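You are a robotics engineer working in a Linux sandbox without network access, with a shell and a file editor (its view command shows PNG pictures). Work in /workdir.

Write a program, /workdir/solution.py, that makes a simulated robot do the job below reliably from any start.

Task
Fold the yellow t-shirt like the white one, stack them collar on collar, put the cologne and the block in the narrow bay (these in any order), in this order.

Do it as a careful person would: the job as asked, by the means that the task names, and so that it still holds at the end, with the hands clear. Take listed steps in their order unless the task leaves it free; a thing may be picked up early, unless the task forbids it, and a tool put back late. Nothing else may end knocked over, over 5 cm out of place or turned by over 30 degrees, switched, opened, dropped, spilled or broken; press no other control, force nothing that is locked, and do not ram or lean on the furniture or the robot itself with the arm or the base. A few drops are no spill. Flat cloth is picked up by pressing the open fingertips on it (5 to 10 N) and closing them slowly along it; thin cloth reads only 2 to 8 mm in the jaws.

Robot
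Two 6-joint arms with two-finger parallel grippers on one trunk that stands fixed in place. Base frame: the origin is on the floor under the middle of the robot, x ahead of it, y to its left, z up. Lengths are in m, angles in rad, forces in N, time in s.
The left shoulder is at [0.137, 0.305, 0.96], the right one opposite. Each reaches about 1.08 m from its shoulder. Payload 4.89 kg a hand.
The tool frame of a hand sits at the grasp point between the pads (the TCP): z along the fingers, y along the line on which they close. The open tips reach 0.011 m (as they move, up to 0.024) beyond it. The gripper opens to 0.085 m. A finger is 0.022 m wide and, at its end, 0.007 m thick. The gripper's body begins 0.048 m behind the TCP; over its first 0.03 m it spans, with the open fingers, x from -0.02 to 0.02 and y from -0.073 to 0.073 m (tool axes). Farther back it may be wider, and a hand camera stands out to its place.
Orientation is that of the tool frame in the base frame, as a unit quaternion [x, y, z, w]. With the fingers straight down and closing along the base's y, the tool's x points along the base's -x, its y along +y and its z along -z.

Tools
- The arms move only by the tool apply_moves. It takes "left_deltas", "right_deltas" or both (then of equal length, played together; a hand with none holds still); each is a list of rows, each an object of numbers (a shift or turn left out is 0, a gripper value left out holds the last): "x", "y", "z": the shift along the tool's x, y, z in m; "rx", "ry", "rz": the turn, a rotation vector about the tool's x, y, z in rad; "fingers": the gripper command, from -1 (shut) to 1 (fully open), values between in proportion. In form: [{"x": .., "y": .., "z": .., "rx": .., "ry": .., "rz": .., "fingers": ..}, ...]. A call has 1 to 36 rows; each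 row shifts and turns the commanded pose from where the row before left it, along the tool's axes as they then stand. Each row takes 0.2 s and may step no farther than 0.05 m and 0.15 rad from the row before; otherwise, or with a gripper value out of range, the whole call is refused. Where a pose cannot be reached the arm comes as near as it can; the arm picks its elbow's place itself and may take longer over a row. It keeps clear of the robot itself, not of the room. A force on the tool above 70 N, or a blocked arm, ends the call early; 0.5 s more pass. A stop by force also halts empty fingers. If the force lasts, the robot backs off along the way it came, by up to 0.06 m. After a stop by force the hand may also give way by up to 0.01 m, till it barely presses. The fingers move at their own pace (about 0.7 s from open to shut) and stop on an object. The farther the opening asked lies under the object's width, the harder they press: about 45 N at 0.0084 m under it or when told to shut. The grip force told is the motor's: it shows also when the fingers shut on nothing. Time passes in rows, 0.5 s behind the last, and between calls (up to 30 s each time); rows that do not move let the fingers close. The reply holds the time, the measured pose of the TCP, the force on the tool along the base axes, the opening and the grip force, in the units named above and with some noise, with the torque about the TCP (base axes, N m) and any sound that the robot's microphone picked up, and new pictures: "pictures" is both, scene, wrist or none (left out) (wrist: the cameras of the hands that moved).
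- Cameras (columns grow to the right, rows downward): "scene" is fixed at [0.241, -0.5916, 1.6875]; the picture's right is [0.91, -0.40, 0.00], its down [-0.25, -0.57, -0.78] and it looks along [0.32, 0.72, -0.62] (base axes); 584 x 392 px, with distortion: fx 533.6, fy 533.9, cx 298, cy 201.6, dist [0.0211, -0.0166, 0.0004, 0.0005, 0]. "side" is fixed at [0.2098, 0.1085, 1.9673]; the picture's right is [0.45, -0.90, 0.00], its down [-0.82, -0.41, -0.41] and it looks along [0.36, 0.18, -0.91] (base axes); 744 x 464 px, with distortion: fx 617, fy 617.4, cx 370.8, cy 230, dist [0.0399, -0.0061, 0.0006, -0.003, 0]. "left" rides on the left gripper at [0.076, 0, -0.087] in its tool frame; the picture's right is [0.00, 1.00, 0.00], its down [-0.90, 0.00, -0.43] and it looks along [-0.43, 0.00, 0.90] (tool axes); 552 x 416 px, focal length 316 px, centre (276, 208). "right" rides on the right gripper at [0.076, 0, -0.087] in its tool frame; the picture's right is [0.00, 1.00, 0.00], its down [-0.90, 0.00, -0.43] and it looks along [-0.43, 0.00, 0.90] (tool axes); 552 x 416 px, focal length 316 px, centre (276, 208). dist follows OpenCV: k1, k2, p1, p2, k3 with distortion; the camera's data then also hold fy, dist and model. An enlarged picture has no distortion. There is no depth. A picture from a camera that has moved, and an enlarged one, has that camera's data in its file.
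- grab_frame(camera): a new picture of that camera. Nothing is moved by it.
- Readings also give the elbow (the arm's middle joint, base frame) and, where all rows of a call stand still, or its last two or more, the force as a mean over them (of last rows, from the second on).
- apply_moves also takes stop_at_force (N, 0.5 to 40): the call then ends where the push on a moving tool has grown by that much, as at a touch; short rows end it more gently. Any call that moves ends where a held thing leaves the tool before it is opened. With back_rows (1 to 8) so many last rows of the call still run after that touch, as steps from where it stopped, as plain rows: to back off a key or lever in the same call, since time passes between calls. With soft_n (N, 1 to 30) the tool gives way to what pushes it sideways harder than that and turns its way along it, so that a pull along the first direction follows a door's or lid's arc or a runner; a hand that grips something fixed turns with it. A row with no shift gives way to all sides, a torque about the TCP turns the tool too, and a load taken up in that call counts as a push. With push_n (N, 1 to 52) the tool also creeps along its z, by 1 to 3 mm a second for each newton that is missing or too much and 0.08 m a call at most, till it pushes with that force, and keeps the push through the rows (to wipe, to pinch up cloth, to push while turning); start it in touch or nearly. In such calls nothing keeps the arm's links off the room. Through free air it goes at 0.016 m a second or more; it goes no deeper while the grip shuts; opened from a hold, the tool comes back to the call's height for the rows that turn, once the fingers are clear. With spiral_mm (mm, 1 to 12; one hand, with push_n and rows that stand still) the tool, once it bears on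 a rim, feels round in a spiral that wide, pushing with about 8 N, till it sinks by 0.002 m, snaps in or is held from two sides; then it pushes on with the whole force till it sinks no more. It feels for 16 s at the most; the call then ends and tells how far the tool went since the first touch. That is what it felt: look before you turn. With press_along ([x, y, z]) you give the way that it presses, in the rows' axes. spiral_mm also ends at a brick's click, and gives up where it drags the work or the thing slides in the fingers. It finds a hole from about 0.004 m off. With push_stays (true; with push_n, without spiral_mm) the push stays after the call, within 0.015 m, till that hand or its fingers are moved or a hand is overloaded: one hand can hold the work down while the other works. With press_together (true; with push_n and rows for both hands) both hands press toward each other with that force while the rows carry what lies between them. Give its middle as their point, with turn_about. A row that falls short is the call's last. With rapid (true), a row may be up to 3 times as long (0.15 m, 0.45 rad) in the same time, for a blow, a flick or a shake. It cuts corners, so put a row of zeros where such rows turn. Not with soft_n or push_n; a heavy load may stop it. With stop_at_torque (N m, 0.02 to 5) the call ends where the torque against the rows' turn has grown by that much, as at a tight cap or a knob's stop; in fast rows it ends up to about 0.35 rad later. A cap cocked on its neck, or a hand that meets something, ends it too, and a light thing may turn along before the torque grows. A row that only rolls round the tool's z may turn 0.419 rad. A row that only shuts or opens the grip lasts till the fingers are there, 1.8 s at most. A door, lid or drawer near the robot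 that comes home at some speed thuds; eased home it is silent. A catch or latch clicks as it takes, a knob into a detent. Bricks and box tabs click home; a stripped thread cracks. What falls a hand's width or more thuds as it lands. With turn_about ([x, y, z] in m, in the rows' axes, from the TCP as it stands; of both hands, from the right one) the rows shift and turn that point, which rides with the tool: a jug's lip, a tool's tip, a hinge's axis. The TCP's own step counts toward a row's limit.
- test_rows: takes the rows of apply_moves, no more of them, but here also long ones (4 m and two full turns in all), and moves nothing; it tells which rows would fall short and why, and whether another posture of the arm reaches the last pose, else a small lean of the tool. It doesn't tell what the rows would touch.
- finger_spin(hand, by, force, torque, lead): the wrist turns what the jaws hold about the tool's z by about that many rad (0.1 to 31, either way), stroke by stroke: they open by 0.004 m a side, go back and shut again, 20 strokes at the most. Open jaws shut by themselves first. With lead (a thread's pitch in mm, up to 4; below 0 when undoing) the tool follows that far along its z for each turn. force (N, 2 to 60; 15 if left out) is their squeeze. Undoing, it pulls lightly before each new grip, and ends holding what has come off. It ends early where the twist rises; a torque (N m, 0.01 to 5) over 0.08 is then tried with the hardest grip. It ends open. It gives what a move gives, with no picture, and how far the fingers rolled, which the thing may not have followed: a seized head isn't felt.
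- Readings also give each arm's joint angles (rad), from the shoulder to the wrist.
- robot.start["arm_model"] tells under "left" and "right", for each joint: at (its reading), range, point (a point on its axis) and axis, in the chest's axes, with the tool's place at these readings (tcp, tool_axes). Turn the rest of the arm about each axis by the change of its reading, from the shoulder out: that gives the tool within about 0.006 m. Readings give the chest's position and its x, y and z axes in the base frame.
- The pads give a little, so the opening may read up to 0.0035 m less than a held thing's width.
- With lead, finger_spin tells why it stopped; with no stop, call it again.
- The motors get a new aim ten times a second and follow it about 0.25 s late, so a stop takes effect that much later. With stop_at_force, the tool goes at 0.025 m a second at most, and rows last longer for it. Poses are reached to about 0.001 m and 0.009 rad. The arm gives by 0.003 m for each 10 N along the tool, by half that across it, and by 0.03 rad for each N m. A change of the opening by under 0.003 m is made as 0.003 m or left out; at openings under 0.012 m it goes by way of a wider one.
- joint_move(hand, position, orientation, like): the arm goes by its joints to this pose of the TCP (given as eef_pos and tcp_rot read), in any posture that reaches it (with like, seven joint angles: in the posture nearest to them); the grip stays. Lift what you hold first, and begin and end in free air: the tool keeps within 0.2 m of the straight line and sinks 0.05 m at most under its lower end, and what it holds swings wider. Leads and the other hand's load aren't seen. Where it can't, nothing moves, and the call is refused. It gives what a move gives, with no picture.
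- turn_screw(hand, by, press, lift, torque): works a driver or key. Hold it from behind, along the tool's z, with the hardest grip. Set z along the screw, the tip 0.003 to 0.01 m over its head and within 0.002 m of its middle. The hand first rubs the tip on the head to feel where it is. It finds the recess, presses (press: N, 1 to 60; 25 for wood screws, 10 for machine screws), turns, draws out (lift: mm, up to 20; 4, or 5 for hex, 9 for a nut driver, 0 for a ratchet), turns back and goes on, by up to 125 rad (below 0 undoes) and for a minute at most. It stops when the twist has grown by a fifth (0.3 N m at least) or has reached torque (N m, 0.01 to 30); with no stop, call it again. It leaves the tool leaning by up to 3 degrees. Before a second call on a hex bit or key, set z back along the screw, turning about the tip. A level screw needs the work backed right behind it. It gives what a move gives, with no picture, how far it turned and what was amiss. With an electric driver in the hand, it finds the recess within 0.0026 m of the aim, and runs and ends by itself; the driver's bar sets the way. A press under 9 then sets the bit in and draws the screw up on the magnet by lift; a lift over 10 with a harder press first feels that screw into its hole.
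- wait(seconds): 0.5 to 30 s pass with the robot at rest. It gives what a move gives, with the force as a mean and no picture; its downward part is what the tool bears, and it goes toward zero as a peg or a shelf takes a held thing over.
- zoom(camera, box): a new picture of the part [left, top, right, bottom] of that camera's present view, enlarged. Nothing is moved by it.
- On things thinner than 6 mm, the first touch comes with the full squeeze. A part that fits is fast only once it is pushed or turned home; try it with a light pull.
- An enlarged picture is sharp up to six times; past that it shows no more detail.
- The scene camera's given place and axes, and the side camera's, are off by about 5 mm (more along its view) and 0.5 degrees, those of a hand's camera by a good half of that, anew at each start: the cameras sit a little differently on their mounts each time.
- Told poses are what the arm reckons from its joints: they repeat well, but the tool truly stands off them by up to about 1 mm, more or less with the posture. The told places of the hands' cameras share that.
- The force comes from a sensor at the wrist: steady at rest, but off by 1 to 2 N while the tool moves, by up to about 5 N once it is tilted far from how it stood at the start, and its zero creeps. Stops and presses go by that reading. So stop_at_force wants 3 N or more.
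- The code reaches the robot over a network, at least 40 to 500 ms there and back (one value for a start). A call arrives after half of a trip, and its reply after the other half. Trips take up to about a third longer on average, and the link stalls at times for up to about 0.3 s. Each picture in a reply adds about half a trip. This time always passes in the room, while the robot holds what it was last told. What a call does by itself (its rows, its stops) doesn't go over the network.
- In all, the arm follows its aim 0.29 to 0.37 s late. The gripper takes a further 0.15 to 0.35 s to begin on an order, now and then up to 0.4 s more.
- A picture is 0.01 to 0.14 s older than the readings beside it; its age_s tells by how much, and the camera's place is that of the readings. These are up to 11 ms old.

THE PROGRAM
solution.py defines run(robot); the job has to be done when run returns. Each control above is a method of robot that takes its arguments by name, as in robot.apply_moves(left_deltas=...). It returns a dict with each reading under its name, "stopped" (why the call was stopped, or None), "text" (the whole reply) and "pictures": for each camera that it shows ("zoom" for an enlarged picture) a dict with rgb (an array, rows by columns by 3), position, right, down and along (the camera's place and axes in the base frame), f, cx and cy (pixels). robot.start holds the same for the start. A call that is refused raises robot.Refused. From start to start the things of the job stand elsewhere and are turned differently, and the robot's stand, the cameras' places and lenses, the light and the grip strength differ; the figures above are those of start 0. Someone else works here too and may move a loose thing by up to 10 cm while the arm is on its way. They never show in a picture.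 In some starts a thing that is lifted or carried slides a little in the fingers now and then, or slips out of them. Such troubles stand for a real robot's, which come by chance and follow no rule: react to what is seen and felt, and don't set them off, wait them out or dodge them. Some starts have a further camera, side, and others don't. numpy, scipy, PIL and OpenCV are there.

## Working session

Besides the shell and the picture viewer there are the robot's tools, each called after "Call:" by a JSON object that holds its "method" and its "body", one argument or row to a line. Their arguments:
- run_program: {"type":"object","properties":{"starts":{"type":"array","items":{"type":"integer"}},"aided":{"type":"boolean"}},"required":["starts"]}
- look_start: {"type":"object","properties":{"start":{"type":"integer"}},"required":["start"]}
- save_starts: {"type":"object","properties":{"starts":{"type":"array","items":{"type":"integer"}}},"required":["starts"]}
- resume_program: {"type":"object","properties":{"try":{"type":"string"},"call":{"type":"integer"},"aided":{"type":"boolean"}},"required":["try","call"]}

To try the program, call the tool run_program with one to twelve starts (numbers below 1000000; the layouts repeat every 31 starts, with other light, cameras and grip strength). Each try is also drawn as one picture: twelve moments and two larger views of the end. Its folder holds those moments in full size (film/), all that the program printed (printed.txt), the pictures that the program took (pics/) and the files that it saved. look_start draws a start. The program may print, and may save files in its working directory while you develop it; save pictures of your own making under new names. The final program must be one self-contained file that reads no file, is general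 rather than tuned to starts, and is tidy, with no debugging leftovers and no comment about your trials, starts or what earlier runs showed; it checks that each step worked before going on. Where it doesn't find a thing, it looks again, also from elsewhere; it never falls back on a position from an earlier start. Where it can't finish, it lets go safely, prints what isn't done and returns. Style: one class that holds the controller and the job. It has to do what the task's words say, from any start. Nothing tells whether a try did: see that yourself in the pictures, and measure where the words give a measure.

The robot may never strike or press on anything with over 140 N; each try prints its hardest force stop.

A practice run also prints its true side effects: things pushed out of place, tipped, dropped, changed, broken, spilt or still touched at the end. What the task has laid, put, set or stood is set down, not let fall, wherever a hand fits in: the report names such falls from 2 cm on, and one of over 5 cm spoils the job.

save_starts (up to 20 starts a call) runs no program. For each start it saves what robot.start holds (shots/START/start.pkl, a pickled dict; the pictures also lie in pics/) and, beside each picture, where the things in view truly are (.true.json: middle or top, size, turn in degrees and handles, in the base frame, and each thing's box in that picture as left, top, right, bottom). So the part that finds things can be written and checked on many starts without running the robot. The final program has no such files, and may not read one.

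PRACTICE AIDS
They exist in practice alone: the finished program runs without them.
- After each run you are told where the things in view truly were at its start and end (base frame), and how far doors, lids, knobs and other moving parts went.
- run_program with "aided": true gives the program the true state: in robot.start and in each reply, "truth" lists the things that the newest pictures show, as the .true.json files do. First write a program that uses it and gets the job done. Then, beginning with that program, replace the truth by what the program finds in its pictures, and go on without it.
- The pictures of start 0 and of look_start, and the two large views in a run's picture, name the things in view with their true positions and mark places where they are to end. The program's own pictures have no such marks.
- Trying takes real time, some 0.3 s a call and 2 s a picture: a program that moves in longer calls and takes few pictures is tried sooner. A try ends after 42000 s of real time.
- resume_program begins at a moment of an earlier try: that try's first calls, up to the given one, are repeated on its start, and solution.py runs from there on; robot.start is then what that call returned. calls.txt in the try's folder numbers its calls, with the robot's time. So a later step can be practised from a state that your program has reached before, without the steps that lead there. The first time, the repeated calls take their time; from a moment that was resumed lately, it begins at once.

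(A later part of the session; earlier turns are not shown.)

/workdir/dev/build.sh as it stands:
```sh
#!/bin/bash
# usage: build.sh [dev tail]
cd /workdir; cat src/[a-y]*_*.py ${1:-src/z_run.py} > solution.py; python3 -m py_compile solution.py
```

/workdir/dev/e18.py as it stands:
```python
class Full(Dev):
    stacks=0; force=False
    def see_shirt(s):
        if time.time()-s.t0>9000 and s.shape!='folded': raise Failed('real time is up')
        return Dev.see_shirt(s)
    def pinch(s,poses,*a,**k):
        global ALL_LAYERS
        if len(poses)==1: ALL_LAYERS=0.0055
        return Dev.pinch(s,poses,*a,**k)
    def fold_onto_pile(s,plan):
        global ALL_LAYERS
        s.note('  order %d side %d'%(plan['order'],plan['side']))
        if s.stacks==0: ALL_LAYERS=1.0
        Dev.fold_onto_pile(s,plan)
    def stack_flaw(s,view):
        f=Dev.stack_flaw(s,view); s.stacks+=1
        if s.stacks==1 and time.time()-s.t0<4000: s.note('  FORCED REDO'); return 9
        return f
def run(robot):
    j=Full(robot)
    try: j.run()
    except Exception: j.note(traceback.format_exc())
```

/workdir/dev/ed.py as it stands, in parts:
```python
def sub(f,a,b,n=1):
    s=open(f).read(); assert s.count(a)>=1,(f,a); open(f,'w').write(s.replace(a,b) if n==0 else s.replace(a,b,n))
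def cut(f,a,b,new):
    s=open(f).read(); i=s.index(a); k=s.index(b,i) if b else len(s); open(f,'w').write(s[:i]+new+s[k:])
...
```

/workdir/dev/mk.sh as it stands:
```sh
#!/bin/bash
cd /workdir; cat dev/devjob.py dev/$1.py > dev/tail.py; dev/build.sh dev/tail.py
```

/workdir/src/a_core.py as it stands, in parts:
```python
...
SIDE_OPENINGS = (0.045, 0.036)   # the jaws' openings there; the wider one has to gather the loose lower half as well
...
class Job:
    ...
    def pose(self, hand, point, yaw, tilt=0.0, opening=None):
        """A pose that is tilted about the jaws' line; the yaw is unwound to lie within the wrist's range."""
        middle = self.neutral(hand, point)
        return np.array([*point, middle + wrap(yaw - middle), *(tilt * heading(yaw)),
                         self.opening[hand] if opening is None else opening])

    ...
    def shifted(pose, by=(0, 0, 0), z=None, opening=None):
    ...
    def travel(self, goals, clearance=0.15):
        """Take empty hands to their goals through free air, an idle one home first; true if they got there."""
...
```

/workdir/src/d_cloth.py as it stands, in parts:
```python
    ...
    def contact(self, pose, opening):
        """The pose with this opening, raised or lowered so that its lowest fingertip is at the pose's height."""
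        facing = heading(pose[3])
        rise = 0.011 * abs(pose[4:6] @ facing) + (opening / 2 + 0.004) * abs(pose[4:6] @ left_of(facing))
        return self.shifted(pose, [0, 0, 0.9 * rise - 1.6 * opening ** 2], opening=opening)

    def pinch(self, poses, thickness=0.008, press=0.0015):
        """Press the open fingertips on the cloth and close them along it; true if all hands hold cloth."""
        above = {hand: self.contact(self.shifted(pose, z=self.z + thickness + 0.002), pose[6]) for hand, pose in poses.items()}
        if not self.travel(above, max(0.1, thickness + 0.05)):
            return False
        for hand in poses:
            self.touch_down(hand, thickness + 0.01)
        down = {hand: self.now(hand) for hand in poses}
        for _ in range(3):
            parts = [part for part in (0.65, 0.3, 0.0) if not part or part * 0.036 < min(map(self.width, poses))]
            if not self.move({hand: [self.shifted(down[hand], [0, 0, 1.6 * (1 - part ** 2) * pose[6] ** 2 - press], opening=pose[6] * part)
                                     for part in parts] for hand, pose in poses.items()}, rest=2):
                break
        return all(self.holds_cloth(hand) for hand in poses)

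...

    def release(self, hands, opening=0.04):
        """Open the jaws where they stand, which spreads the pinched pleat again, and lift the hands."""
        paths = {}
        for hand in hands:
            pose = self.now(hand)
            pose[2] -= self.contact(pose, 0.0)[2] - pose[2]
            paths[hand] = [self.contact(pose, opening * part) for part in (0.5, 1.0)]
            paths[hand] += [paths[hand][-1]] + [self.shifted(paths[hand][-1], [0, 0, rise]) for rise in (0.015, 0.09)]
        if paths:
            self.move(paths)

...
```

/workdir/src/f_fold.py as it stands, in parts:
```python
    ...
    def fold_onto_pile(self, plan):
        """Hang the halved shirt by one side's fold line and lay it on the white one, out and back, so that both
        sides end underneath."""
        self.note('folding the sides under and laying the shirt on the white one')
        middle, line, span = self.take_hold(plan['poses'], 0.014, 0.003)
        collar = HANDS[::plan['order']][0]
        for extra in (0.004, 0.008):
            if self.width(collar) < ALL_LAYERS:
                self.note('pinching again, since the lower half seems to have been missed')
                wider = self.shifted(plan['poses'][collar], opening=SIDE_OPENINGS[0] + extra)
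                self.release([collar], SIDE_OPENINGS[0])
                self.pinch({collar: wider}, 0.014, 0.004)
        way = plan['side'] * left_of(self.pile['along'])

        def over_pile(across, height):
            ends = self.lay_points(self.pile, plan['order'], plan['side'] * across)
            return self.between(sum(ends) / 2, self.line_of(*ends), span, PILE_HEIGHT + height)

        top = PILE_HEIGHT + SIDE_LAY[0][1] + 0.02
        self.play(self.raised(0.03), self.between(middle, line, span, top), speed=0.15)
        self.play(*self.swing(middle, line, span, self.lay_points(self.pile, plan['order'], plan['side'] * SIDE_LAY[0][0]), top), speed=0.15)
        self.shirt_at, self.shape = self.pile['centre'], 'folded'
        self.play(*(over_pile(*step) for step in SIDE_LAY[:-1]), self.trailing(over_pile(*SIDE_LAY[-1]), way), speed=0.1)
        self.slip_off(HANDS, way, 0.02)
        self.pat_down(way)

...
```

View /workdir/runs/026_start126/film.png

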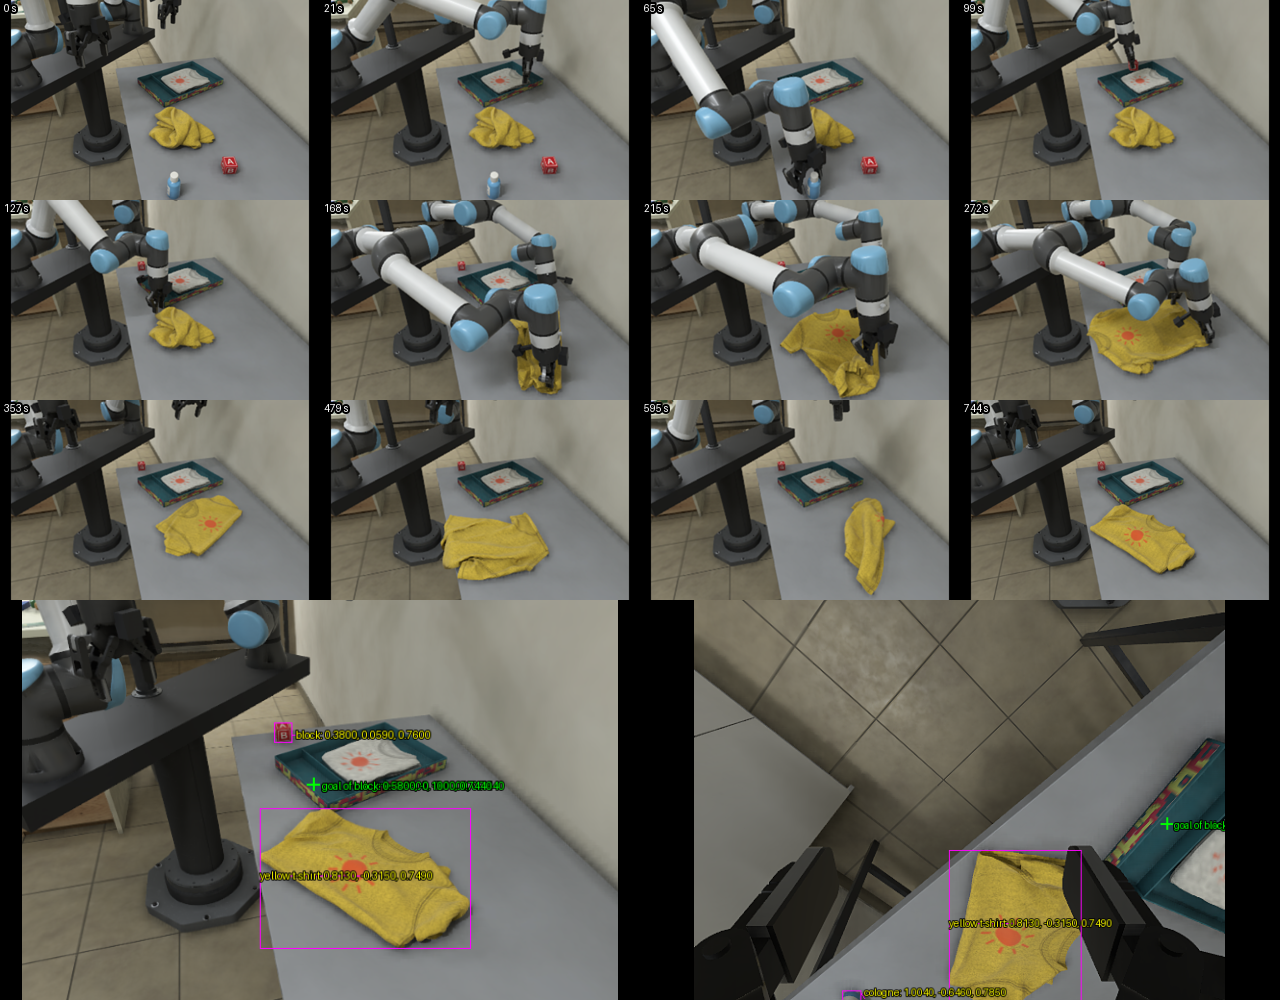

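```bash
cd /workdir && cp -r src src_v23 && cd dev && python3 - <<'EOF'
from ed import *
cut(D,"    def pinch(self, poses","        for hand in poses:\n            self.touch_down",'''    def pinch(self, poses, thickness=0.008, press=0.0015, from_afar=True):
        """Press the open fingertips on the cloth and close them along it; true if all hands hold cloth."""
        above = {hand: self.contact(self.shifted(pose, z=self.z + thickness + 0.002), pose[6]) for hand, pose in poses.items()}
        if not self.travel(above, max(0.1, thickness + 0.05) * from_afar):
            return False
''')
sub(D,"def release(self, hands, opening=0.04):","def release(self, hands, opening=0.04, height=0.09):")
sub(D,"for rise in (0.015, 0.09)]\n        if paths:","for rise in (0.015, height)]\n        if paths:")
sub(F,'''                self.release([collar], SIDE_OPENINGS[0])
                self.pinch({collar: wider}, 0.014, 0.004)
''','''                self.release([collar], SIDE_OPENINGS[0], 0.018)
                if not self.pinch({collar: wider}, 0.014, 0.004, from_afar=False):
                    raise Slipped
''')
EOF
cd .. && grep -n "def pinch(" -A 18 src/d_cloth.py && sed -i 's/if s.stacks==1 and time.time()-s.t0<4000:/if s.stacks==1 and s.moves<10:/; s/time.time()-s.t0>9000/time.time()-s.t0>17000/' dev/e18.py && cat dev/e18.py && cat src/b_see.py
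```

```text
200:    def pinch(self, poses, thickness=0.008, press=0.0015, from_afar=True):
201-        """Press the open fingertips on the cloth and close them along it; true if all hands hold cloth."""
202-        above = {hand: self.contact(self.shifted(pose, z=self.z + thickness + 0.002), pose[6]) for hand, pose in poses.items()}
203-        if not self.travel(above, max(0.1, thickness + 0.05) * from_afar):
204-            return False
205-        for hand in poses:
206-            self.touch_down(hand, thickness + 0.01)
207-        down = {hand: self.now(hand) for hand in poses}
208-        for _ in range(3):
209-            parts = [part for part in (0.65, 0.3, 0.0) if not part or part * 0.036 < min(map(self.width, poses))]
210-            if not self.move({hand: [self.shifted(down[hand], [0, 0, 1.6 * (1 - part ** 2) * pose[6] ** 2 - press], opening=pose[6] * part)
211-                                     for part in parts] for hand, pose in poses.items()}, rest=2):
212-                break
213-        return all(self.holds_cloth(hand) for hand in poses)
214-
215-    def holds_cloth(self, hand):
216-        return 0.0008 < self.width(hand) < 0.018
217-
218-    def release(self, hands, opening=0.04, height=0.09):
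class Full(Dev):
    stacks=0; force=False
    def see_shirt(s):
        if time.time()-s.t0>17000 and s.shape!='folded': raise Failed('real time is up')
        return Dev.see_shirt(s)
    def pinch(s,poses,*a,**k):
        global ALL_LAYERS
        if len(poses)==1: ALL_LAYERS=0.0055
        return Dev.pinch(s,poses,*a,**k)
    def fold_onto_pile(s,plan):
        global ALL_LAYERS
        s.note('  order %d side %d'%(plan['order'],plan['side']))
        if s.stacks==0: ALL_LAYERS=1.0
        Dev.fold_onto_pile(s,plan)
    def stack_flaw(s,view):
        f=Dev.stack_flaw(s,view); s.stacks+=1
        if s.stacks==1 and s.moves<10: s.note('  FORCED REDO'); return 9
        return f
def run(robot):
    j=Full(robot)
    try: j.run()
    except Exception: j.note(traceback.format_exc())

    # ---------------------------------------------------------------- pictures

    @staticmethod
    def project(picture, points):
        """Pixel places of points in the base frame."""
        offset = np.asarray(points, float) - picture['position']
        depth = np.maximum(offset @ picture['along'], 1e-3)
        x, y = offset @ picture['right'] / depth, offset @ picture['down'] / depth
        if picture.get('dist') is not None:
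            k1, k2, p1, p2, k3 = picture['dist']
            r2 = np.minimum(x * x + y * y, 1.0)
            gain = 1 + k1 * r2 + k2 * r2 ** 2 + k3 * r2 ** 3
            x, y = (x * gain + 2 * p1 * x * y + p2 * (r2 + 2 * x * x),
                    y * gain + p1 * (r2 + 2 * y * y) + 2 * p2 * x * y)
        pixels = np.stack([picture['cx'] + picture['f'] * x, picture['cy'] + picture.get('fy', picture['f']) * y], -1)
        return np.clip(pixels, -1e4, 1e4)

    @staticmethod
    def ray(picture, pixels):
        pixels = np.asarray(pixels, float)
        x, y = (pixels[..., 0] - picture['cx']) / picture['f'], (pixels[..., 1] - picture['cy']) / picture['f']
        return unit(x[..., None] * picture['right'] + y[..., None] * picture['down'] + picture['along'])

    def unproject(self, picture, pixels, z):
        """Where the rays through pixels meet the level z."""
        ray = self.ray(picture, pixels)
        return (picture['position'] + ray * ((z - picture['position'][2]) / np.minimum(ray[..., 2:], -0.05)))[..., :2]

    def prepare(self, picture, camera):
        """Add to a picture the mask of the pixels that the robot does not hide."""
        picture = dict(picture, raw=picture['rgb'], camera=camera)
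        hidden = np.zeros(picture['rgb'].shape[:2], np.uint8)
        for hand in HANDS:
            pose = self.now(hand)
            tcp, turn = self.frame(pose)
            gap = self.width(hand) / 2
            for side in (-1, 1):
                box = [[x, side * y, z] for x, z, ys in ((0.014, 0.026 - 0.15 * gap, (gap - 0.003, gap + 0.012)),
                                                         (0.022, -0.02, (gap - 0.006, gap + 0.03)),
                                                         (0.024, -0.06, (0.0, 0.075)))
                       for y in ys for x in (x, -x)]
                pixels = self.project(picture, tcp + np.array(box) @ turn.T)
                cv2.fillConvexPoly(hidden, cv2.convexHull(pixels.astype(np.int32)), 1)
            if hand != camera:
                for point in self.body(hand, pose):
                    depth = (point - picture['position']) @ picture['along']
                    if depth > 0.1:
                        centre = tuple(int(v) for v in self.project(picture, point))
                        cv2.circle(hidden, centre, int(picture['f'] * 0.08 / depth), 1, -1)
        picture['free'] = ~morph(hidden, cv2.MORPH_DILATE, max(1, picture['f'] / 70))
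        return self.balanced(picture)

    def balanced(self, picture):
        """The picture with its colour cast and its brightness evened out, so that the table is mid grey."""
        picture, camera = dict(picture, rgb=picture['raw']), picture['camera']
        if self.table:
            grid = self.grid(self.table['corner'] + self.table['size'] / 2 @ self.table['axes'], 1.4, 0.01)
            rgb, valid = self.rectify(picture, grid, self.z)
            bare = valid & (self.table_margin(grid) > 0.02) & (np.ptp(rgb, axis=-1) < 0.25 * rgb.max(-1))
            if self.tray:
                bare &= self.outside(self.tray, grid) > 0.02
            if bare.sum() > 150:
                self.gains[camera] = 128 / np.median(rgb[bare], 0)
        return dict(picture, rgb=picture['rgb'].astype(np.float32) * np.float32(self.gains.get(camera, 1.0)))

    def snap(self, camera):
        return self.prepare(self.read(self.robot.grab_frame(camera=camera))['pictures'][camera], camera)

    @staticmethod
    def grid(centre, size, step):
        """Table places of the cells of a square map; seen from above, x runs along its columns."""
        ticks = (np.arange(int(size / step)) + 0.5) * step - size / 2
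        return np.stack(np.meshgrid(centre[0] + ticks, centre[1] - ticks), -1)

    @staticmethod
    def place_of(grid, cells):
        step = grid[0, 1, 0] - grid[0, 0, 0]
        return grid[0, 0] + np.asarray(cells, float) * [step, -step]

    @staticmethod
    def cell_of(grid, places):
        step = grid[0, 1, 0] - grid[0, 0, 0]
        return (np.asarray(places) - grid[0, 0]) / [step, -step]

    def rectify(self, picture, grid, z):
        """The picture as a map of the level z, and where it is valid."""
        pixels = self.project(picture, at_height(grid, z)).astype(np.float32)
        colour = cv2.remap(picture['rgb'], pixels, None, cv2.INTER_CUBIC, borderMode=cv2.BORDER_REPLICATE)
        return colour.astype(np.float32), cv2.remap(picture['free'].astype(np.uint8), pixels, None, cv2.INTER_NEAREST) > 0

    @staticmethod
    def coloured(rgb, colour):
        """Mask of the pixels of one of the job's colours."""
        r, g, b = np.moveaxis(cv2.GaussianBlur(rgb.astype(np.float32), (0, 0), 0.8) + 4, -1, 0)
        if colour == 'yellow':
            return (b < 0.56 * r) & (b < 0.62 * g) & (g > 0.66 * r) & (g < 1.04 * r) & (r > 40)
        if colour == 'red':
            return (g < 0.62 * r) & (b < 0.64 * r) & (b > 0.68 * g) & (r > 45)
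        if colour == 'orange':
            return (g < 0.64 * r) & (b < 0.5 * r) & (r > 60)
        if colour == 'teal':
            return (r < 0.78 * g) & (b > 0.82 * g) & (b < 1.25 * g) & (g < 135)
        return (r < 0.77 * b) & (b - g > 0.44 * (g - r) + 1) & (g > 0.68 * b) & (g > r) & (b > 62)

    def blob(self, picture, colour):
        """Pixel at the middle of the largest patch of a colour, or None."""
        patch = largest(morph(self.coloured(picture['rgb'], colour) & picture['free'], cv2.MORPH_OPEN, 2))
        return np.argwhere(patch).mean(0)[::-1] if patch.sum() > 250 else None

    def view_pose(self, hand, target, height, yaw=None):
        """A reachable pose from which the hand camera looks at a table place as steeply as it can."""
        bearing = self.bearing(hand, target)
        options = np.array([(back, tilt, h) for back in np.arange(-0.04, 0.5, 0.02)
                            for tilt in np.arange(-0.3, 1.1, 0.05) for h in height * np.array([1.0, 0.9, 0.8])])
        back, tilt, h = options.T
        off_axis = np.arctan2(back, h) - tilt - 0.445
        facing = bearing if yaw is None else yaw
        poses = np.zeros((len(options), 7))
        poses[:, 3], poses[:, 4:6], poses[:, 6] = facing, tilt[:, None] * heading(facing), OPEN
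        tcp, turn = self.frame(poses)
        poses[:, :3] = at_height(target - back[:, None] * heading(facing), self.z + h) - tcp - turn @ CAMERA
        cost = abs(np.arctan2(back, h)) + 4 * abs(off_axis + 0.16) + 1.5 * (1 - h / height)
        cost[~self.feasible(hand, poses, 0.02) | (self.distance(hand, poses) < 0.3)] = np.inf
        if not np.isfinite(cost.min()):
            raise Failed('no place to look from')
        return poses[cost.argmin()]

    def nearer_hand(self, point):
        return min(HANDS, key=lambda hand: self.distance(hand, point))

    def look(self, target, height=0.5, hand=None):
        hand = hand or self.nearer_hand(target)
        self.travel({hand: self.view_pose(hand, np.asarray(target), height)})
        return self.snap(hand)

    # ---------------------------------------------------------------- the table and what stands on it

    def on_table(self, points):
        """Coordinates along the table's front edge and from there to the wall."""
        return (np.asarray(points) - self.table['corner']) @ self.table['axes'].T

    def table_margin(self, points):
        inside = self.on_table(points)
        return np.minimum(inside, self.table['size'] - inside).min(-1)

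    def fit_table(self, pictures, heap):
        """The rectangle round the heap that best holds the table's colour."""
        step = 0.005
        grid = self.grid(heap, 2.4, step)
        votes, weights = np.zeros(grid.shape[:2]), np.full(grid.shape[:2], 1e-3)
        ring = abs(length(grid - heap) - 0.19) < 0.06
        for picture in pictures:
            rgb, valid = self.rectify(picture, grid, self.z)
            wanted = np.any([self.coloured(rgb, c) for c in ('yellow', 'teal')], 0)
            logs = np.log(cv2.GaussianBlur(rgb, (0, 0), 1.0) + 4)
            tint, light = logs[..., 0] + logs[..., 1] - 2 * logs[..., 2], logs.mean(-1)
            sample = valid & ~morph(wanted, cv2.MORPH_DILATE, 3) & (ring if (ring & valid).sum() > 800 else True)
            sample &= tint < np.percentile(tint[sample], 30) + 0.06
            like = (abs(tint - np.median(tint[sample])) < 0.11) & (abs(light - np.median(light[sample])) < 0.4)
            weight = valid * (picture['f'] / length(at_height(grid, self.z) - picture['position']) / 500) ** 2
            weight = weight * (4.0 if picture.get('dist') is None else 1.0)
            votes += weight * np.where(like | wanted, 1.0, -1.0)
            weights += weight
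        score = (votes / weights - 0.15 * (weights < 2e-3)).astype(np.float32)
        middle = len(score) // 2

        def best_box(angle):
            spin = cv2.getRotationMatrix2D((middle - 0.5, middle - 0.5), -np.degrees(angle), 1)
            turned = cv2.warpAffine(score, spin, score.shape, borderValue=-0.15)
            top, bottom, left, right = middle - 20, middle + 20, middle - 20, middle + 20
            for _ in range(3):
                line = turned[top:bottom].sum(0)
                left, right = middle - 1 - np.cumsum(line[middle - 1::-1]).argmax(), middle + 1 + np.cumsum(line[middle:]).argmax()
                line = turned[:, left:right].sum(1)
                top, bottom = middle - 1 - np.cumsum(line[middle - 1::-1]).argmax(), middle + 1 + np.cumsum(line[middle:]).argmax()
            return turned[top:bottom, left:right].sum(), angle, (left, right, top, bottom)

        angle = max(best_box(a) for a in np.radians(np.arange(-45, 45, 3)))[1]
        _, angle, (left, right, top, bottom) = max(best_box(a) for a in angle + np.radians(np.arange(-2, 2.1, 0.25)))
        axes = np.array([heading(angle), left_of(heading(angle))])
        size = np.array([right - left, bottom - top]) * step
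        centre = heap + np.array([(left + right) / 2 - middle, middle - (top + bottom) / 2]) * step @ axes
        if size[1] > size[0]:
            axes, size = axes[::-1], size[::-1]
        back = axes[1] * np.sign(axes[1] @ centre)
        axes = np.array([-left_of(back), back])
        self.table = dict(corner=centre - size / 2 @ axes, axes=axes, size=size)

    def fit_rectangle(self, grid, mask):
        """Centre, long direction and (length, width) of the smallest rectangle round a mask."""
        corners = self.place_of(grid, cv2.boxPoints(cv2.minAreaRect(np.argwhere(mask)[:, ::-1].astype(np.float32))))
        sides = sorted([corners[1] - corners[0], corners[2] - corners[1]], key=length, reverse=True)
        return dict(centre=corners.mean(0), along=unit(sides[0]), size=length(np.array(sides)))

    @staticmethod
    def within(box, points):
        """Coordinates of points along and across a rectangle, from its centre."""
        return (np.asarray(points) - box['centre']) @ np.array([box['along'], left_of(box['along'])]).T

    def outside(self, box, points):
        """Distance of points from a rectangle, negative within it."""
        over = abs(self.within(box, points)) - box['size'] / 2
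        return length(np.maximum(over, 0)) + np.minimum(over.max(-1), 0)

    def fit_tray(self, picture, near):
        """Find the tray and its narrow bay; false if the picture does not show all of it."""
        grid = self.grid(near, 0.8, 0.001)
        rgb, valid = self.rectify(picture, grid, self.z + TRAY_HEIGHT)
        teal = largest(morph(self.coloured(rgb, 'teal') & valid, cv2.MORPH_OPEN, 4))
        if teal.sum() < 15000:
            return False
        tray = self.fit_rectangle(grid, teal)
        inner = self.outside(tray, grid) < 0
        changed = self.pile and abs(tray['size'] - self.tray['size']).max() > 0.015
        if changed or (inner & ~valid).sum() > 0.06 * inner.sum() or abs(tray['size'][0] / tray['size'][1] - 1.47) > 0.12:
            self.tray = self.tray or tray
            return False
        along, across = np.moveaxis(self.within(tray, grid), -1, 0)
        shirts = inner & (rgb[..., 0] > np.maximum(0.88 * rgb[..., 1], 70))
        known = np.sign(self.tray['along'] @ tray['along']) if self.pile else 0.0
        if along[shirts].sum() + 0.02 * known * (shirts.sum() + 1) < 0:     # the shirts lie at the end away from the bay
            tray['along'], along = -tray['along'], -along
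        strip = teal & (abs(across) < 0.4 * tray['size'][1])
        ticks = np.round((along[strip] + tray['size'][0] / 2) * 1000).astype(int).clip(0)
        profile = np.bincount(ticks, rgb[strip].sum(-1)) / np.maximum(np.bincount(ticks), 1)
        ridge = ndimage.gaussian_filter1d(profile, 1) - ndimage.median_filter(profile, 15)
        divider = (60 + ridge[60:100].argmax()) / 1000
        if self.pile:
            self.pile = self.with_tray(self.pile, tray['centre'], angle_of(tray['along']) - angle_of(self.tray['along']))
        self.tray = tray
        self.bay = dict(centre=tray['centre'] + tray['along'] * (divider - tray['size'][0]) / 2,
                        along=left_of(tray['along']), size=np.array([tray['size'][1] - 0.006, divider - 0.004]))
        return True

    def fit_pile(self, picture):
        """Find the folded white shirt in the tray; its direction 'along' points to its collar."""
        grid = self.grid(self.tray['centre'], 0.5, 0.001)
        rgb, valid = self.rectify(picture, grid, self.z + PILE_HEIGHT)
        inner = (self.outside(self.tray, grid) < -0.008) & valid & ~morph(self.coloured(rgb, 'yellow'), cv2.MORPH_OPEN, 4)
        bright = inner & (rgb[..., 0] > 0.88 * rgb[..., 1]) & (rgb[..., 0] > 0.55 * np.percentile(rgb[inner][:, 0], 90))
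        shirt = ndimage.binary_fill_holes(largest(morph(bright, cv2.MORPH_OPEN, 3)))
        if shirt.sum() < 20000:
            return False
        pile = self.fit_rectangle(grid, shirt)
        along = self.within(pile, grid[shirt])[:, 0]
        rim = pile['size'][0] / 2 - 0.02
        if (along > rim).sum() > (along < -rim).sum():
            pile['along'] = -pile['along']
        self.pile = dict(pile, size=pile['size'] + 0.008)     # its rounded rim is too dark to be seen
        return True

    def silhouette(self, picture, base, rings, axis=UP, count=16, yaw=0.0):
        """Outline in a picture of a solid that is given by its rings (radius, distance from the base)."""
        sideways = np.eye(3)[:2] if axis[2] else np.array([np.cross(axis, UP), UP])
        rim = heading(yaw + (np.arange(count) + 0.5) * 2 * np.pi / count) @ sideways
        points = np.concatenate([base + distance * axis + radius * rim for radius, distance in rings])
        return cv2.convexHull(self.project(picture, points).astype(np.float32))

    @staticmethod
    def overlap(one, other):
        """The share of two convex outlines that they have in common."""
        common = cv2.intersectConvexConvex(one, other)[0]
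        return common / max(cv2.contourArea(one) + cv2.contourArea(other) - common, 1e-6)

    def match_outline(self, pixels, model, place, yaws):
        """(quality, place, yaw) for which a model's outline best matches that of some pixels."""
        hull, fits = cv2.convexHull(pixels.astype(np.float32)), []
        for start in at_height(np.tile(place, (len(yaws), 1)), yaws):
            simplex = start + np.vstack([np.zeros(3), np.diag([0.006, 0.006, 0.25])])
            fits.append(optimize.minimize(lambda v: -self.overlap(hull, model(v[:2], v[2])), start, method='Nelder-Mead',
                                          options=dict(initial_simplex=simplex, xatol=3e-3, fatol=2e-3)))
        fit = min(fits, key=lambda fit: fit.fun)
        return -fit.fun, fit.x[:2], fit.x[2]

    def fit_block(self, picture, pixels, z):
        """The cube that best explains red pixels."""
        rings = [((BLOCK_SIDE - 0.002) / 2 ** 0.5, height) for height in (0.001, BLOCK_SIDE)]
        quality, place, yaw = self.match_outline(
            pixels, lambda place, yaw: self.silhouette(picture, at_height(place, z), rings, UP, 4, yaw),
            self.unproject(picture, pixels.mean(0), z + 0.028), [0.0, 0.52, 1.05])
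        return dict(quality=quality, place=place, yaw=yaw, lying=False)

    def bottle_match(self, picture, pixels, base, axis):
        """How well a bottle that is placed so explains blue pixels; where its label may be, either will do."""
        expected = np.zeros(picture['free'].shape, np.uint8)
        parts = [([(BOTTLE_RADIUS, 0.002), (BOTTLE_RADIUS, LABEL[0])], 2), ([(BOTTLE_RADIUS, height) for height in LABEL], 1),
                 ([(BOTTLE_RADIUS, LABEL[1]), *BOTTLE[1:]], 2), (CAP, 0)]
        for rings, kind in parts[::1 if axis @ (picture['position'] - base) > BOTTLE_MIDDLE else -1]:
            cv2.fillConvexPoly(expected, np.round(self.silhouette(picture, base, rings, axis) * 16).astype(np.int32), kind, shift=4)
        found = expected[pixels[:, 1], pixels[:, 0]]
        return (found == 2).sum() / (((expected == 2) & picture['free']).sum() + (found == 0).sum() + 1)

    def fit_standing(self, picture, pixels, z):
        """The place of the standing bottle that best explains blue pixels."""
        place = self.unproject(picture, pixels.mean(0), z + 0.05)
        for _ in range(3):
            anchor = self.project(picture, at_height(place, z + 0.06))
            half = int(0.075 * picture['f'] / length(at_height(place, z + 0.06) - picture['position']))
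            origin = np.round(anchor) - half
            weights = np.zeros((2 * half + 1,) * 2, np.float32)
            for rings, weight in ((BOTTLE, 1.4), (BOTTLE[1:], 2.0), (CAP, 0.0)):
                outline = self.silhouette(picture, at_height(place, z), rings) - origin
                cv2.fillConvexPoly(weights, np.round(outline * 16).astype(np.int32), weight, shift=4)
            blue = np.zeros_like(weights)
            inside = (pixels - origin)[(abs(pixels - origin - half) <= half).all(1)].astype(int)
            blue[inside[:, 1], inside[:, 0]] = 1
            score = cv2.GaussianBlur(cv2.filter2D(blue, -1, weights, borderType=cv2.BORDER_CONSTANT), (0, 0), 1.0)
            shift = np.array(np.unravel_index(score.argmax(), score.shape))[::-1] - half
            place = self.unproject(picture, anchor + shift, z + 0.06)
        return place

    def fit_cologne(self, picture, pixels, z):
        """The bottle, standing or lying, that best explains blue pixels; a lying one's yaw points to the cap."""
        def lying(place, yaw):
            return at_height(place - BOTTLE_MIDDLE * heading(yaw), z + BOTTLE_RADIUS), at_height(heading(yaw), 0.0)

        def outline(place, yaw):
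            base, axis = lying(place, yaw)
            return self.silhouette(picture, base, BOTTLE, axis)

        place = self.fit_standing(picture, pixels, z)
        fits = [dict(quality=self.bottle_match(picture, pixels, at_height(place, z), UP), place=place, yaw=0.0, lying=False)]
        places = self.unproject(picture, pixels, z + BOTTLE_RADIUS)
        along = angle_of(np.linalg.eigh(np.cov(places.T))[1][:, 1])
        for guess in (along, along + np.pi):
            _, place, yaw = self.match_outline(pixels, outline, places.mean(0), [guess])
            fits.append(dict(quality=self.bottle_match(picture, pixels, *lying(place, yaw)), place=place, yaw=yaw, lying=True))
        return max(fits, key=lambda fit: fit['quality'])

    def fit_thing(self, name, picture):
        """Place and turn of the block or the cologne if a picture shows it well, else None."""
        mask = self.coloured(picture['rgb'], 'red' if name == 'block' else 'blue') & picture['free']
        scale = picture['f'] / (picture['position'][2] - self.z)
        mask = morph(mask, cv2.MORPH_OPEN, scale * 0.0008)
        count, labels = cv2.connectedComponents(morph(mask, cv2.MORPH_DILATE, scale * (0.012 if name == 'block' else 0.03)).astype(np.uint8))
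        labels[~mask] = 0
        fits = []
        for label in 1 + np.argsort(-np.bincount(labels.ravel(), minlength=count)[1:])[:6]:
            pixels = np.argwhere(labels == label)[:, ::-1]
            if not (0.008 * scale) ** 2 < len(pixels) < (0.12 * scale) ** 2:
                continue
            place = self.unproject(picture, pixels.mean(0), self.z + 0.03)
            whole = (pixels.min(0) > 1).all() and (pixels.max(0) < np.array(mask.shape[::-1]) - 2).all()
            in_tray = self.outside(self.tray, place) < 0
            solid = len(pixels) > 0.93 * cv2.contourArea(cv2.convexHull(pixels.astype(np.float32)))
            printed = name == 'block' and (solid or self.outside(self.pile, place) < -0.01)
            if whole and not printed and (in_tray or self.table_margin(place) > -0.02):
                z = self.z + TRAY_FLOOR * in_tray
                fits.append((self.fit_block if name == 'block' else self.fit_cologne)(picture, pixels, z))
        return max((fit for fit in fits if fit['quality'] > (0.62 if name == 'block' else 0.45)), key=lambda fit: fit['quality'], default=None)
```

```bash
cd /workdir && cat src/c_things.py
```

```text
    # ---------------------------------------------------------------- survey

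    def survey(self):
        """Find the table, its height, the tray and the loose things; true once all are found."""
        pictures = [self.prepare(picture, camera) for camera, picture in self.state['pictures'].items()]
        heap = self.unproject(*self.search('yellow', pictures), self.z + 0.025)
        tray = self.unproject(*self.search('teal', pictures), self.z + 0.015)
        close = self.look(heap)
        pixel = self.blob(close, 'yellow')
        if pixel is None:
            raise Failed('the yellow t-shirt is not where it seemed to be')
        self.shirt_at = self.unproject(close, pixel, self.z + 0.025)
        pictures += [close, self.look(tray, 0.45), self.snap('scene')]
        self.fit_table(pictures, self.shirt_at)
        close, over_tray = map(self.balanced, pictures[-3:-1])
        self.fit_tray(over_tray, tray)
        self.feel_table([close, over_tray])
        self.find_tray(tray, over_tray)
        far_end = self.shirt_at + 0.25 * unit(self.shirt_at - self.tray['centre'])
        pictures.append(self.look(far_end, 0.5))
        self.fit_table(pictures, self.shirt_at)
        self.tray_home = self.tray_aside = self.tray
        for name in THINGS:
            self.find_thing(name, [pictures[-1], close])
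        return True

    def search(self, colour, pictures):
        """A picture that shows a colour and the pixel; the hands look around if the fixed cameras do not."""
        for picture in pictures:
            if picture.get('dist') is not None and self.blob(picture, colour) is not None:
                return picture, self.blob(picture, colour)
        for bearing in (0.0, 0.5, -0.5):
            for hand in HANDS:
                picture = self.look(self.arms[hand]['base'][:2] + 0.75 * heading(bearing), 0.5, hand)
                if self.blob(picture, colour) is not None:
                    return picture, self.blob(picture, colour)
        raise Failed('nothing %s in sight' % colour)

    def feel_table(self, pictures):
        """Take the table's height by touching a bare place of it."""
        grid = self.grid(self.shirt_at, 1.2, 0.005)
        bare = np.zeros(grid.shape[:2], bool)
        for picture in pictures:
            rgb, valid = self.rectify(picture, grid, self.z)
            plain = np.ptp(rgb, axis=-1) < 0.2 * rgb.max(-1)
            bare |= morph(valid & plain & (self.table_margin(grid) > 0), cv2.MORPH_ERODE, 8)
        room = ndimage.distance_transform_edt(bare) * 0.005 + 0.04
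        if self.tray:
            room = np.minimum(room, self.outside(self.tray, grid))
        reach = np.minimum(*(self.distance(hand, grid) for hand in HANDS))
        worth = np.where(bare & (self.on_table(grid)[..., 1] < self.table['size'][1] - 0.2), np.minimum(room, 0.12), -1)
        spot = grid[np.unravel_index((worth - np.maximum(reach - 0.85, 0) - 0.01 * reach).argmax(), worth.shape)]
        hand = self.nearer_hand(spot)
        above = self.pose(hand, at_height(spot, self.z + 0.12), self.bearing(hand, spot), opening=0.0)
        self.travel({hand: self.within_reach(hand, above)})
        if not self.touch_down(hand, 0.24):
            raise Failed('the table was not felt')
        self.z = self.now(hand)[2] + 0.0003 * self.state[hand + '_force'][2]
        self.note('the table is %.3f m high' % self.z)

    def find_tray(self, near, picture=None, covered=False):
        """Measure tray, bay and white shirt, looking again from other places until a picture shows them well."""
        for height, shift in ((0.45, 0.0), (0.52, 0.0), (0.5, 0.08), (0.5, -0.08), (0.42, 0.0)):
            picture = picture or self.look(near + shift * self.table['axes'][1], height)
            if self.fit_tray(picture, near) and (covered or self.fit_pile(picture)):
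                return picture
            near, picture = self.tray['centre'] if self.tray else near, None
        raise Failed('the tray with the white t-shirt was not found')

    def find_thing(self, name, pictures=()):
        """Locate the block or the cologne, looking along all of the table if need be."""
        places = [self.things[name]['place']] if name in self.things else []
        places += [self.table['corner'] + self.table['size'] * [u, v] @ self.table['axes']
                   for v in (0.35, 0.7) for u in (0.6, 0.85, 0.35, 0.1)]
        pictures = list(pictures)
        while pictures or places:
            thing = self.fit_thing(name, pictures.pop(0) if pictures else self.look(places.pop(0), 0.45))
            if thing and thing['lying']:
                thing = self.fit_thing(name, self.look(thing['place'], 0.3))
            if thing:
                self.things[name] = thing
                return
        raise Failed('the %s was not found' % name)

    def notice_things(self, picture):
        """Look again for a loose thing that a picture shows in a new place; true if there was one."""
        moved = False
        for name, known in self.things.items():
            thing = self.fit_thing(name, picture)
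            if thing and thing['quality'] > 0.75 and length(thing['place'] - known['place']) > 0.03:
                self.note('the %s has been moved' % name)
                self.find_thing(name, [picture])
                moved = True
        return moved

    # ---------------------------------------------------------------- the cologne and the block

    @staticmethod
    def bulk(name, thing):
        """Radius and height of the room that a loose thing takes."""
        if thing['lying']:
            return 0.055, 2 * BOTTLE_RADIUS + 0.015
        return 0.028, BLOCK_SIDE if name == 'block' else BOTTLE_HEIGHT

    def clearance(self, poses, ignore=None):
        """Least distance of fingers, knuckles and camera from the tray's walls, the shirts in it and the loose things."""
        tcp, turn = self.frame(poses)
        finger = [(0.011, 0.008, 0.022), (0.011, 0.012, 0.005), (0.011, 0.016, -0.012), (0.02, 0.034, -0.05)]
        jaws = np.array([[edge * x, side * y, z] for side in (-1, 1) for edge in (-1, 1) for x, y, z in finger])
        jaws = jaws + poses[..., 6, None, None] / 2 * np.sign(jaws) * [0, 1, 0]
        rest = [[0, 0, TIP], [0.045, 0, -0.15], [0.045, 0, -0.22]] + [CAMERA + [0.02, y, 0.015] for y in (-0.025, 0.025)]
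        points = np.concatenate([jaws, np.broadcast_to(rest, jaws.shape[:-2] + (len(rest), 3))], -2)
        points = tcp[..., None, :] + np.einsum('...ij,...kj->...ki', turn, points)
        places, height = points[..., :2], points[..., 2] - self.z
        walls = np.minimum(abs(self.outside(self.tray, places) + 0.002), abs(self.outside(self.bay, places) - 0.002)) - 0.002
        gaps = [np.maximum(walls, height - TRAY_HEIGHT)]
        if ignore:
            gaps.append(np.maximum(self.outside(self.pile, places), height - STACK_HEIGHT))
        for name, thing in self.things.items():
            if name != ignore:
                offsets, axis = places - thing['place'], heading(thing['yaw']) * thing['lying']
                offsets -= np.clip(offsets @ axis, -0.035, 0.035)[..., None] * axis
                gaps.append(np.maximum(length(offsets) - 0.028, height - self.bulk(name, thing)[1]))
        return np.min(gaps, axis=(0, -1))

    def upright_poses(self, hand, place, z, yaws, tilts, opening):
        """All combinations of yaws and tilts at one place."""
        middle = self.neutral(hand, place)
        yaws, tilts = np.meshgrid(middle + wrap(np.asarray(yaws) - middle), tilts, indexing='ij')
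        poses = np.zeros(yaws.shape + (7,))
        poses[..., :3], poses[..., 3], poses[..., 6] = at_height(place, z), yaws, opening
        poses[..., 4:6] = tilts[..., None] * heading(yaws)
        return poses

    def from_shirt(self, places):
        """Distance of places from the yellow shirt, negative within it."""
        sides = spatial.ConvexHull(self.shirt_outline).equations
        return (places @ sides[:, :2].T + sides[:, 2]).max(-1)

    def ways_to_take(self, name, purpose):
        """Ways to grip a thing and to set it down: yaws, tilts and fingertip height for each of the two."""
        thing, tilts = self.things[name], np.arange(-1.0, 0.66, 0.05)
        any_yaw = angle_of(self.tray['along']) + np.radians(np.arange(0, 360, 10))
        if name == 'block':
            return [((thing['yaw'] + np.arange(4) * np.pi / 2, tilts, 0.013), (any_yaw, tilts, 0.013))]
        if not thing['lying']:
            return [((any_yaw, tilts, 0.03), (any_yaw, tilts, 0.03))]
        leans, ends = np.arange(0.5, 1.06, 0.05), ((1, thing['yaw'] + np.pi), (-1, thing['yaw']))
        if purpose == 'upright':
            return [(([yaw], sign * leans, 0.012), (any_yaw, sign * (leans - np.pi / 2), BOTTLE_MIDDLE)) for sign, yaw in ends]
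        return [(([yaw], tilts, 0.008), (any_yaw, tilts, 0.008)) for _, yaw in ends if purpose == 'aside']

    def plan_carry(self, name, goal, purpose='aside', hands=HANDS):
        """The cheapest grip and set-down for taking a thing 'aside', into the 'bay' or 'upright'; None if there is none."""
        size, in_bay = BLOCK_SIDE if name == 'block' else 2 * BOTTLE_RADIUS, purpose == 'bay'

        def costs(hand, poses):
            room = self.clearance(poses, name)
            good = self.feasible(hand, poses) & self.feasible(hand, poses + 0.06 * np.eye(7)[2]) & (room > 0.002)
            good[good] = self.passes_idle(hand, poses[good])
            cost = 0.08 * abs(poses[..., 3] - self.neutral(hand, poses)) + 0.5 * length(poses[..., 4:6])
            return np.where(good, cost + 25 * np.maximum(0.025 - room, 0), np.inf)

        plans = []
        for hand in hands:
            for (yaws, tilts, z), (end_yaws, end_tilts, end_z) in self.ways_to_take(name, purpose):
                grips = self.upright_poses(hand, self.things[name]['place'], self.z + z, yaws, tilts, size + 0.024)
                downs = self.upright_poses(hand, goal, self.z + end_z + in_bay * TRAY_FLOOR, end_yaws, end_tilts, size + 0.012)
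                tips = grips[..., None, :2] + left_of(heading(grips[..., None, 3])) * (size / 2 + 0.018) * [[1], [-1]]
                pick = costs(hand, grips) + 25 * np.clip(0.025 - self.from_shirt(tips).min(-1), 0, 0.03)
                askew = in_bay * abs(heading(downs[..., 3]) @ self.bay['along'])
                put = costs(hand, downs) + np.where(askew < 0.55, askew, np.inf)
                total = pick[:, None] + put + 0.05 * abs(grips[:, None, :, 3] - downs[..., 3])
                for i, k, tilt in zip(*np.unravel_index(np.argsort(total, axis=None)[:120:4], total.shape)):
                    grip, down = grips[i, tilt], downs[k, tilt]
                    if np.isfinite(total[i, k, tilt]) and self.feasible(hand, self.carried(grip, down, 12) + 0.02 * np.eye(7)[2], -0.5).all():
                        plans.append(dict(cost=total[i, k, tilt], hand=hand, size=size, grip=grip, down=down))
                        break
        return min(plans, key=lambda plan: plan['cost'], default=None)

    @staticmethod
    def carried(grip, down, count):
        """Poses between a grip and a set-down; the tilt stays one about the jaws' line."""
        poses = np.linspace(grip, down, count)
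        poses[:, 4:6] = np.linspace(*(pose[4:6] @ heading(pose[3]) for pose in (grip, down)), count)[:, None] * heading(poses[:, 3])
        return poses

    def approach(self, name, goal, purpose):
        """Bring a hand over a thing and see that the thing is still there; the plan for carrying it, or None."""
        for _ in range(3):
            plan, before = self.plan_carry(name, goal, purpose), self.things[name]
            if plan is None:
                break
            hand = plan['hand']
            above = self.within_reach(hand, self.shifted(plan['grip'], z=self.z + self.bulk(name, before)[1] + 0.045, opening=OPEN))
            if not self.travel({hand: above}):
                break
            thing = self.fit_thing(name, self.snap(hand))
            if thing and thing['lying'] == before['lying'] and length(thing['place'] - before['place']) < 0.02:
                self.things[name] = before if thing['lying'] else thing
                return self.plan_carry(name, goal, purpose, [hand]) or plan
            self.find_thing(name)
            if self.things[name]['lying'] != before['lying']:
                break
            if length(self.things[name]['place'] - before['place']) < 0.01 and self.travel({hand: above}):
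                return self.plan_carry(name, goal, purpose, [hand])
        return None

    def carry(self, name, goal, purpose='aside'):
        """Pick up the block or the cologne, set it down at the goal and see where it has come to be."""
        plan = self.approach(name, goal, purpose)
        if plan is None:
            return
        hand, grip, size = plan['hand'], plan['grip'], plan['size']
        shut = size - 0.012

        def held():
            return size - 0.006 < self.width(hand) < size + 0.005

        self.move({hand: [self.within_reach(hand, self.shifted(grip, z=self.now(hand)[2] - 0.015))]})
        if not self.move({hand: [self.shifted(grip, [0, 0, 0.05]), grip]}, stop_at_force=9):
            self.move({hand: [self.shifted(grip, opening=shut)]}, rest=4)
            way = [self.shifted(pose, opening=shut) for pose in self.carry_route(name, plan, purpose)]
            if held() and not self.move({hand: way}, speed=0.11) and held():
                self.move({hand: [self.shifted(plan['down'], [0, 0, -0.016], opening=shut)]}, speed=0.05, stop_at_force=4)
            elif held():
                self.touch_down(hand, 0.12, 4.0)
            self.things[name]['place'] = self.now(hand)[:2]
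        self.let_go(hand, size + 0.012)
        self.find_thing(name)

    def rise_over(self, name, places):
        """How high a carried thing has to be at places: just off the bare table, higher over what lies on it."""
        extra = 0.03 * self.things[name]['lying']
        rise = np.where(self.outside(self.tray, places) < 0.06 + extra, TRAY_HEIGHT + 0.014, 0.013)
        rise[np.minimum(self.from_shirt(places), self.outside(self.pile, places)) < 0.027 + extra] = 0.1
        for other, thing in self.things.items():
            if other != name:
                radius, top = self.bulk(other, thing)
                rise = np.where(length(places - thing['place']) < radius + 0.05 + extra, np.maximum(rise, top + 0.02), rise)
        return rise

    def carry_route(self, name, plan, purpose):
        """Poses for a carried thing along a short way that keeps low and off the table's edges."""
        hand, grip, down = plan['hand'], plan['grip'], plan['down']
        bends = self.grid((grip[:2] + down[:2]) / 2, 0.901, 0.06).reshape(-1, 1, 2)
        parts = np.linspace(0, 1, 14)[:, None]
        ways = np.concatenate([grip[:2] + parts * (bends - grip[:2]), bends + parts[1:] * (down[:2] - bends)], 1)
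        steps, reach, deep = length(np.diff(ways, axis=1)), self.distance(hand, ways), self.on_table(ways)[..., 1]
        risk = 1 + 40 * self.rise_over(name, ways) + 60 * np.maximum(0.11 - self.table_margin(ways), 0)
        risk += 300 * np.maximum(np.maximum(reach - max(*reach[0, [0, -1]], 0.9), min(*reach[0, [0, -1]], 0.4) - reach), 0)
        risk += 300 * np.maximum(deep - max(*deep[0, [0, -1]], self.table['size'][1] - 0.15), 0)
        best = (steps * risk[:, 1:]).sum(1).argmin()
        run = np.append(0, np.cumsum(steps[best]))
        poses = self.carried(grip, down, int(run[-1] / 0.02) + 6)
        poses[:, :2] = np.column_stack([np.interp(np.linspace(0, run[-1], len(poses)), run, ways[best, :, k]) for k in (0, 1)])
        rise = ndimage.maximum_filter1d(self.rise_over(name, poses[:, :2]), 3) + 0.01 * (purpose == 'upright')
        poses[:, 2] = max(grip[2], down[2] - 0.002) + rise
        return [*poses, self.shifted(down, [0, 0, 0.015])]

    def let_go(self, hand, opening):
        """Open the jaws, then lift the hand clear."""
        pose = self.shifted(self.now(hand), opening=max(opening, self.width(hand)))
        self.move({hand: [pose]}, rest=3)
        self.move({hand: [self.shifted(pose, [0, 0, 0.04]), self.within_reach(hand, self.shifted(pose, z=self.z + 0.15))]})

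    def free_spots(self, name):
        """Bare places of the table to which a hand can take a thing, their room, and their distance from a hand that reaches the bay."""
        thing = self.things[name]
        spots = self.grid(self.table['corner'] + self.table['size'] / 2 @ self.table['axes'], 1.4, 0.02).reshape(-1, 2)
        room = np.min([self.table_margin(spots) + 0.01, self.from_shirt(spots) - 0.015]
                      + [self.outside(tray, spots) for tray in (self.tray, self.tray_home, self.tray_aside)]
                      + [length(spots - known['place']) - 0.055 for other, known in self.things.items() if other != name], 0)

        def reach_with(place, most):
            hands = {self.nearer_hand(place), *(hand for hand in HANDS if self.distance(hand, place) < most)}
            return np.min([self.distance(hand, spots) for hand in hands], 0)

        good = (room > 0.055 + 0.015 * thing['lying']) & (abs(reach_with(thing['place'], 1.04) - 0.66) < 0.31)
        return spots[good], room[good], reach_with(self.tray_home['centre'], 1.0)[good]

    def carry_to_best(self, name, spots, worth, purpose='aside'):
        """Take a thing to the worthiest spot that can be reached, easily if possible; false if there is none."""
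        tried = []
        for spot in spots[np.argsort(-worth)[:120:3]]:
            plan = self.plan_carry(name, spot, purpose)
            if plan:
                tried.append((plan['cost'] + 0.02 * len(tried), len(tried), spot))
                if plan['cost'] < 2.0:
                    break
        if tried:
            self.note('moving the %s aside' % name if purpose == 'aside' else 'standing the %s up' % name)
            self.carry(name, min(tried)[2], purpose)
        return bool(tried)

    def park(self, name, busy):
        """Put a thing far from busy places, unless it is there already."""
        for attempt in range(4):
            thing, (spots, _, reach) = self.things[name], self.free_spots(name)
            if not len(spots):
                return
            room = np.minimum(self.room_from(busy, spots), 0.2)
            worth = room - 0.06 * length(spots - thing['place']) - 0.04 * (reach > 0.97)
            worth -= 0.6 * (name == 'cologne') * np.maximum(0.1 - self.table_margin(spots), 0)
            enough = self.room_from(busy, thing['place'][None])[0] > min(0.15, room[worth.argmax()] - 0.025 - 0.02 * attempt)
            if enough and length(spots - thing['place']).min() < 0.03 or not self.carry_to_best(name, spots, worth):
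                return

    @staticmethod
    def room_from(busy, places):
        """Distance of places from busy ones; each group of those comes with an allowance."""
        return np.min([length(places[:, None] - points).min(1) + allowance for points, allowance in busy], 0)

    def park_things(self, busy):
        for name in sorted(self.things, key=lambda name: -length(self.things[name]['place'] - self.shirt_at)):
            self.park(name, busy)

    def clear_work_area(self):
        """Move the cologne and the block to where neither the shirt, the hands nor the tray will touch them."""
        busy = [(self.shirt_outline[::4], 0.0), (np.linspace(self.shirt_at, self.pile['centre'], 6), 0.0)]
        with self.without_things():
            for hold, side in ((SHOULDER_HOLD, 1), (SHOULDER_HOLD, -1), (HALF_HOLD, None)):
                plan = self.plan_lay(hold, side)
                busy += [(plan['cover'], 0.0)] + [(point + back * unit(self.arms[hand]['base'][:2] - point), 0.0)
                                                  for back in (0.1, 0.2) for hand in HANDS for point in [np.array(plan[hand])]]
            stands = self.stacking_stands()
        if stands:
            stand = stands[max(stands, key=lambda order: -order * plan['along'] @ self.baseline)]
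            busy.append((self.swept_by_tray(stand['centre'], stand['turn']), 0.07))
        self.park_things(busy)

    @contextlib.contextmanager
    def without_things(self):
        """Plan as if the cologne and the block were not there."""
        known, self.things = self.things, {}
        try:
            yield
        finally:
            self.things = known

    def in_bay(self, name):
        return self.outside(self.bay, self.things[name]['place']) < -0.012

    def put_in_bay(self, name):
        """Stand the cologne or the block in the bay, by way of an easier place if need be."""
        self.find_thing(name)
        for _ in range(8):
            thing = self.things[name]
            if self.in_bay(name) and not thing['lying']:
                break
            self.find_tray(self.tray['centre'], covered=True)
            goals = self.bay['centre'] + np.array([0.05, -0.05, 0.07, -0.07, 0.03, -0.03])[:, None] * self.bay['along']
            for other in set(self.things) - {name}:
                goals = goals[length(goals - self.things[other]['place']) > self.bulk(other, self.things[other])[0] + 0.05]
            plans = [(plan['cost'] + 0.02 * i, i) for i, goal in enumerate(goals) for plan in [self.plan_carry(name, goal, 'bay')] if plan]
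            spots, room, reach = self.free_spots(name)
            worth = (np.minimum(np.minimum(room, self.table['size'][1] - 0.11 - self.on_table(spots)[:, 1]), 0.16)
                     - 0.3 * abs(reach - 0.66) - 0.1 * length(spots - thing['place']) - (reach > 0.97))
            if plans:
                self.note('putting the %s into the bay' % name)
                self.carry(name, goals[min(plans)[1]], 'bay')
            elif not (thing['lying'] and self.carry_to_best(name, spots, worth, 'upright') or self.carry_to_best(name, spots, worth)):
                break

    def fill_bay(self):
        """Put both things into the bay, look at them once more and mend what is amiss; the things that are in it."""
        for name in 2 * THINGS:
            with contextlib.suppress(Failed):
                self.put_in_bay(name)
        return [name for name in THINGS if self.in_bay(name)]
```

```bash
cd /workdir && dev/mk.sh e18 && df -h /workdir | tail -1
```

```text
/dev/vda        252G  4.4G   77G   6% /
```

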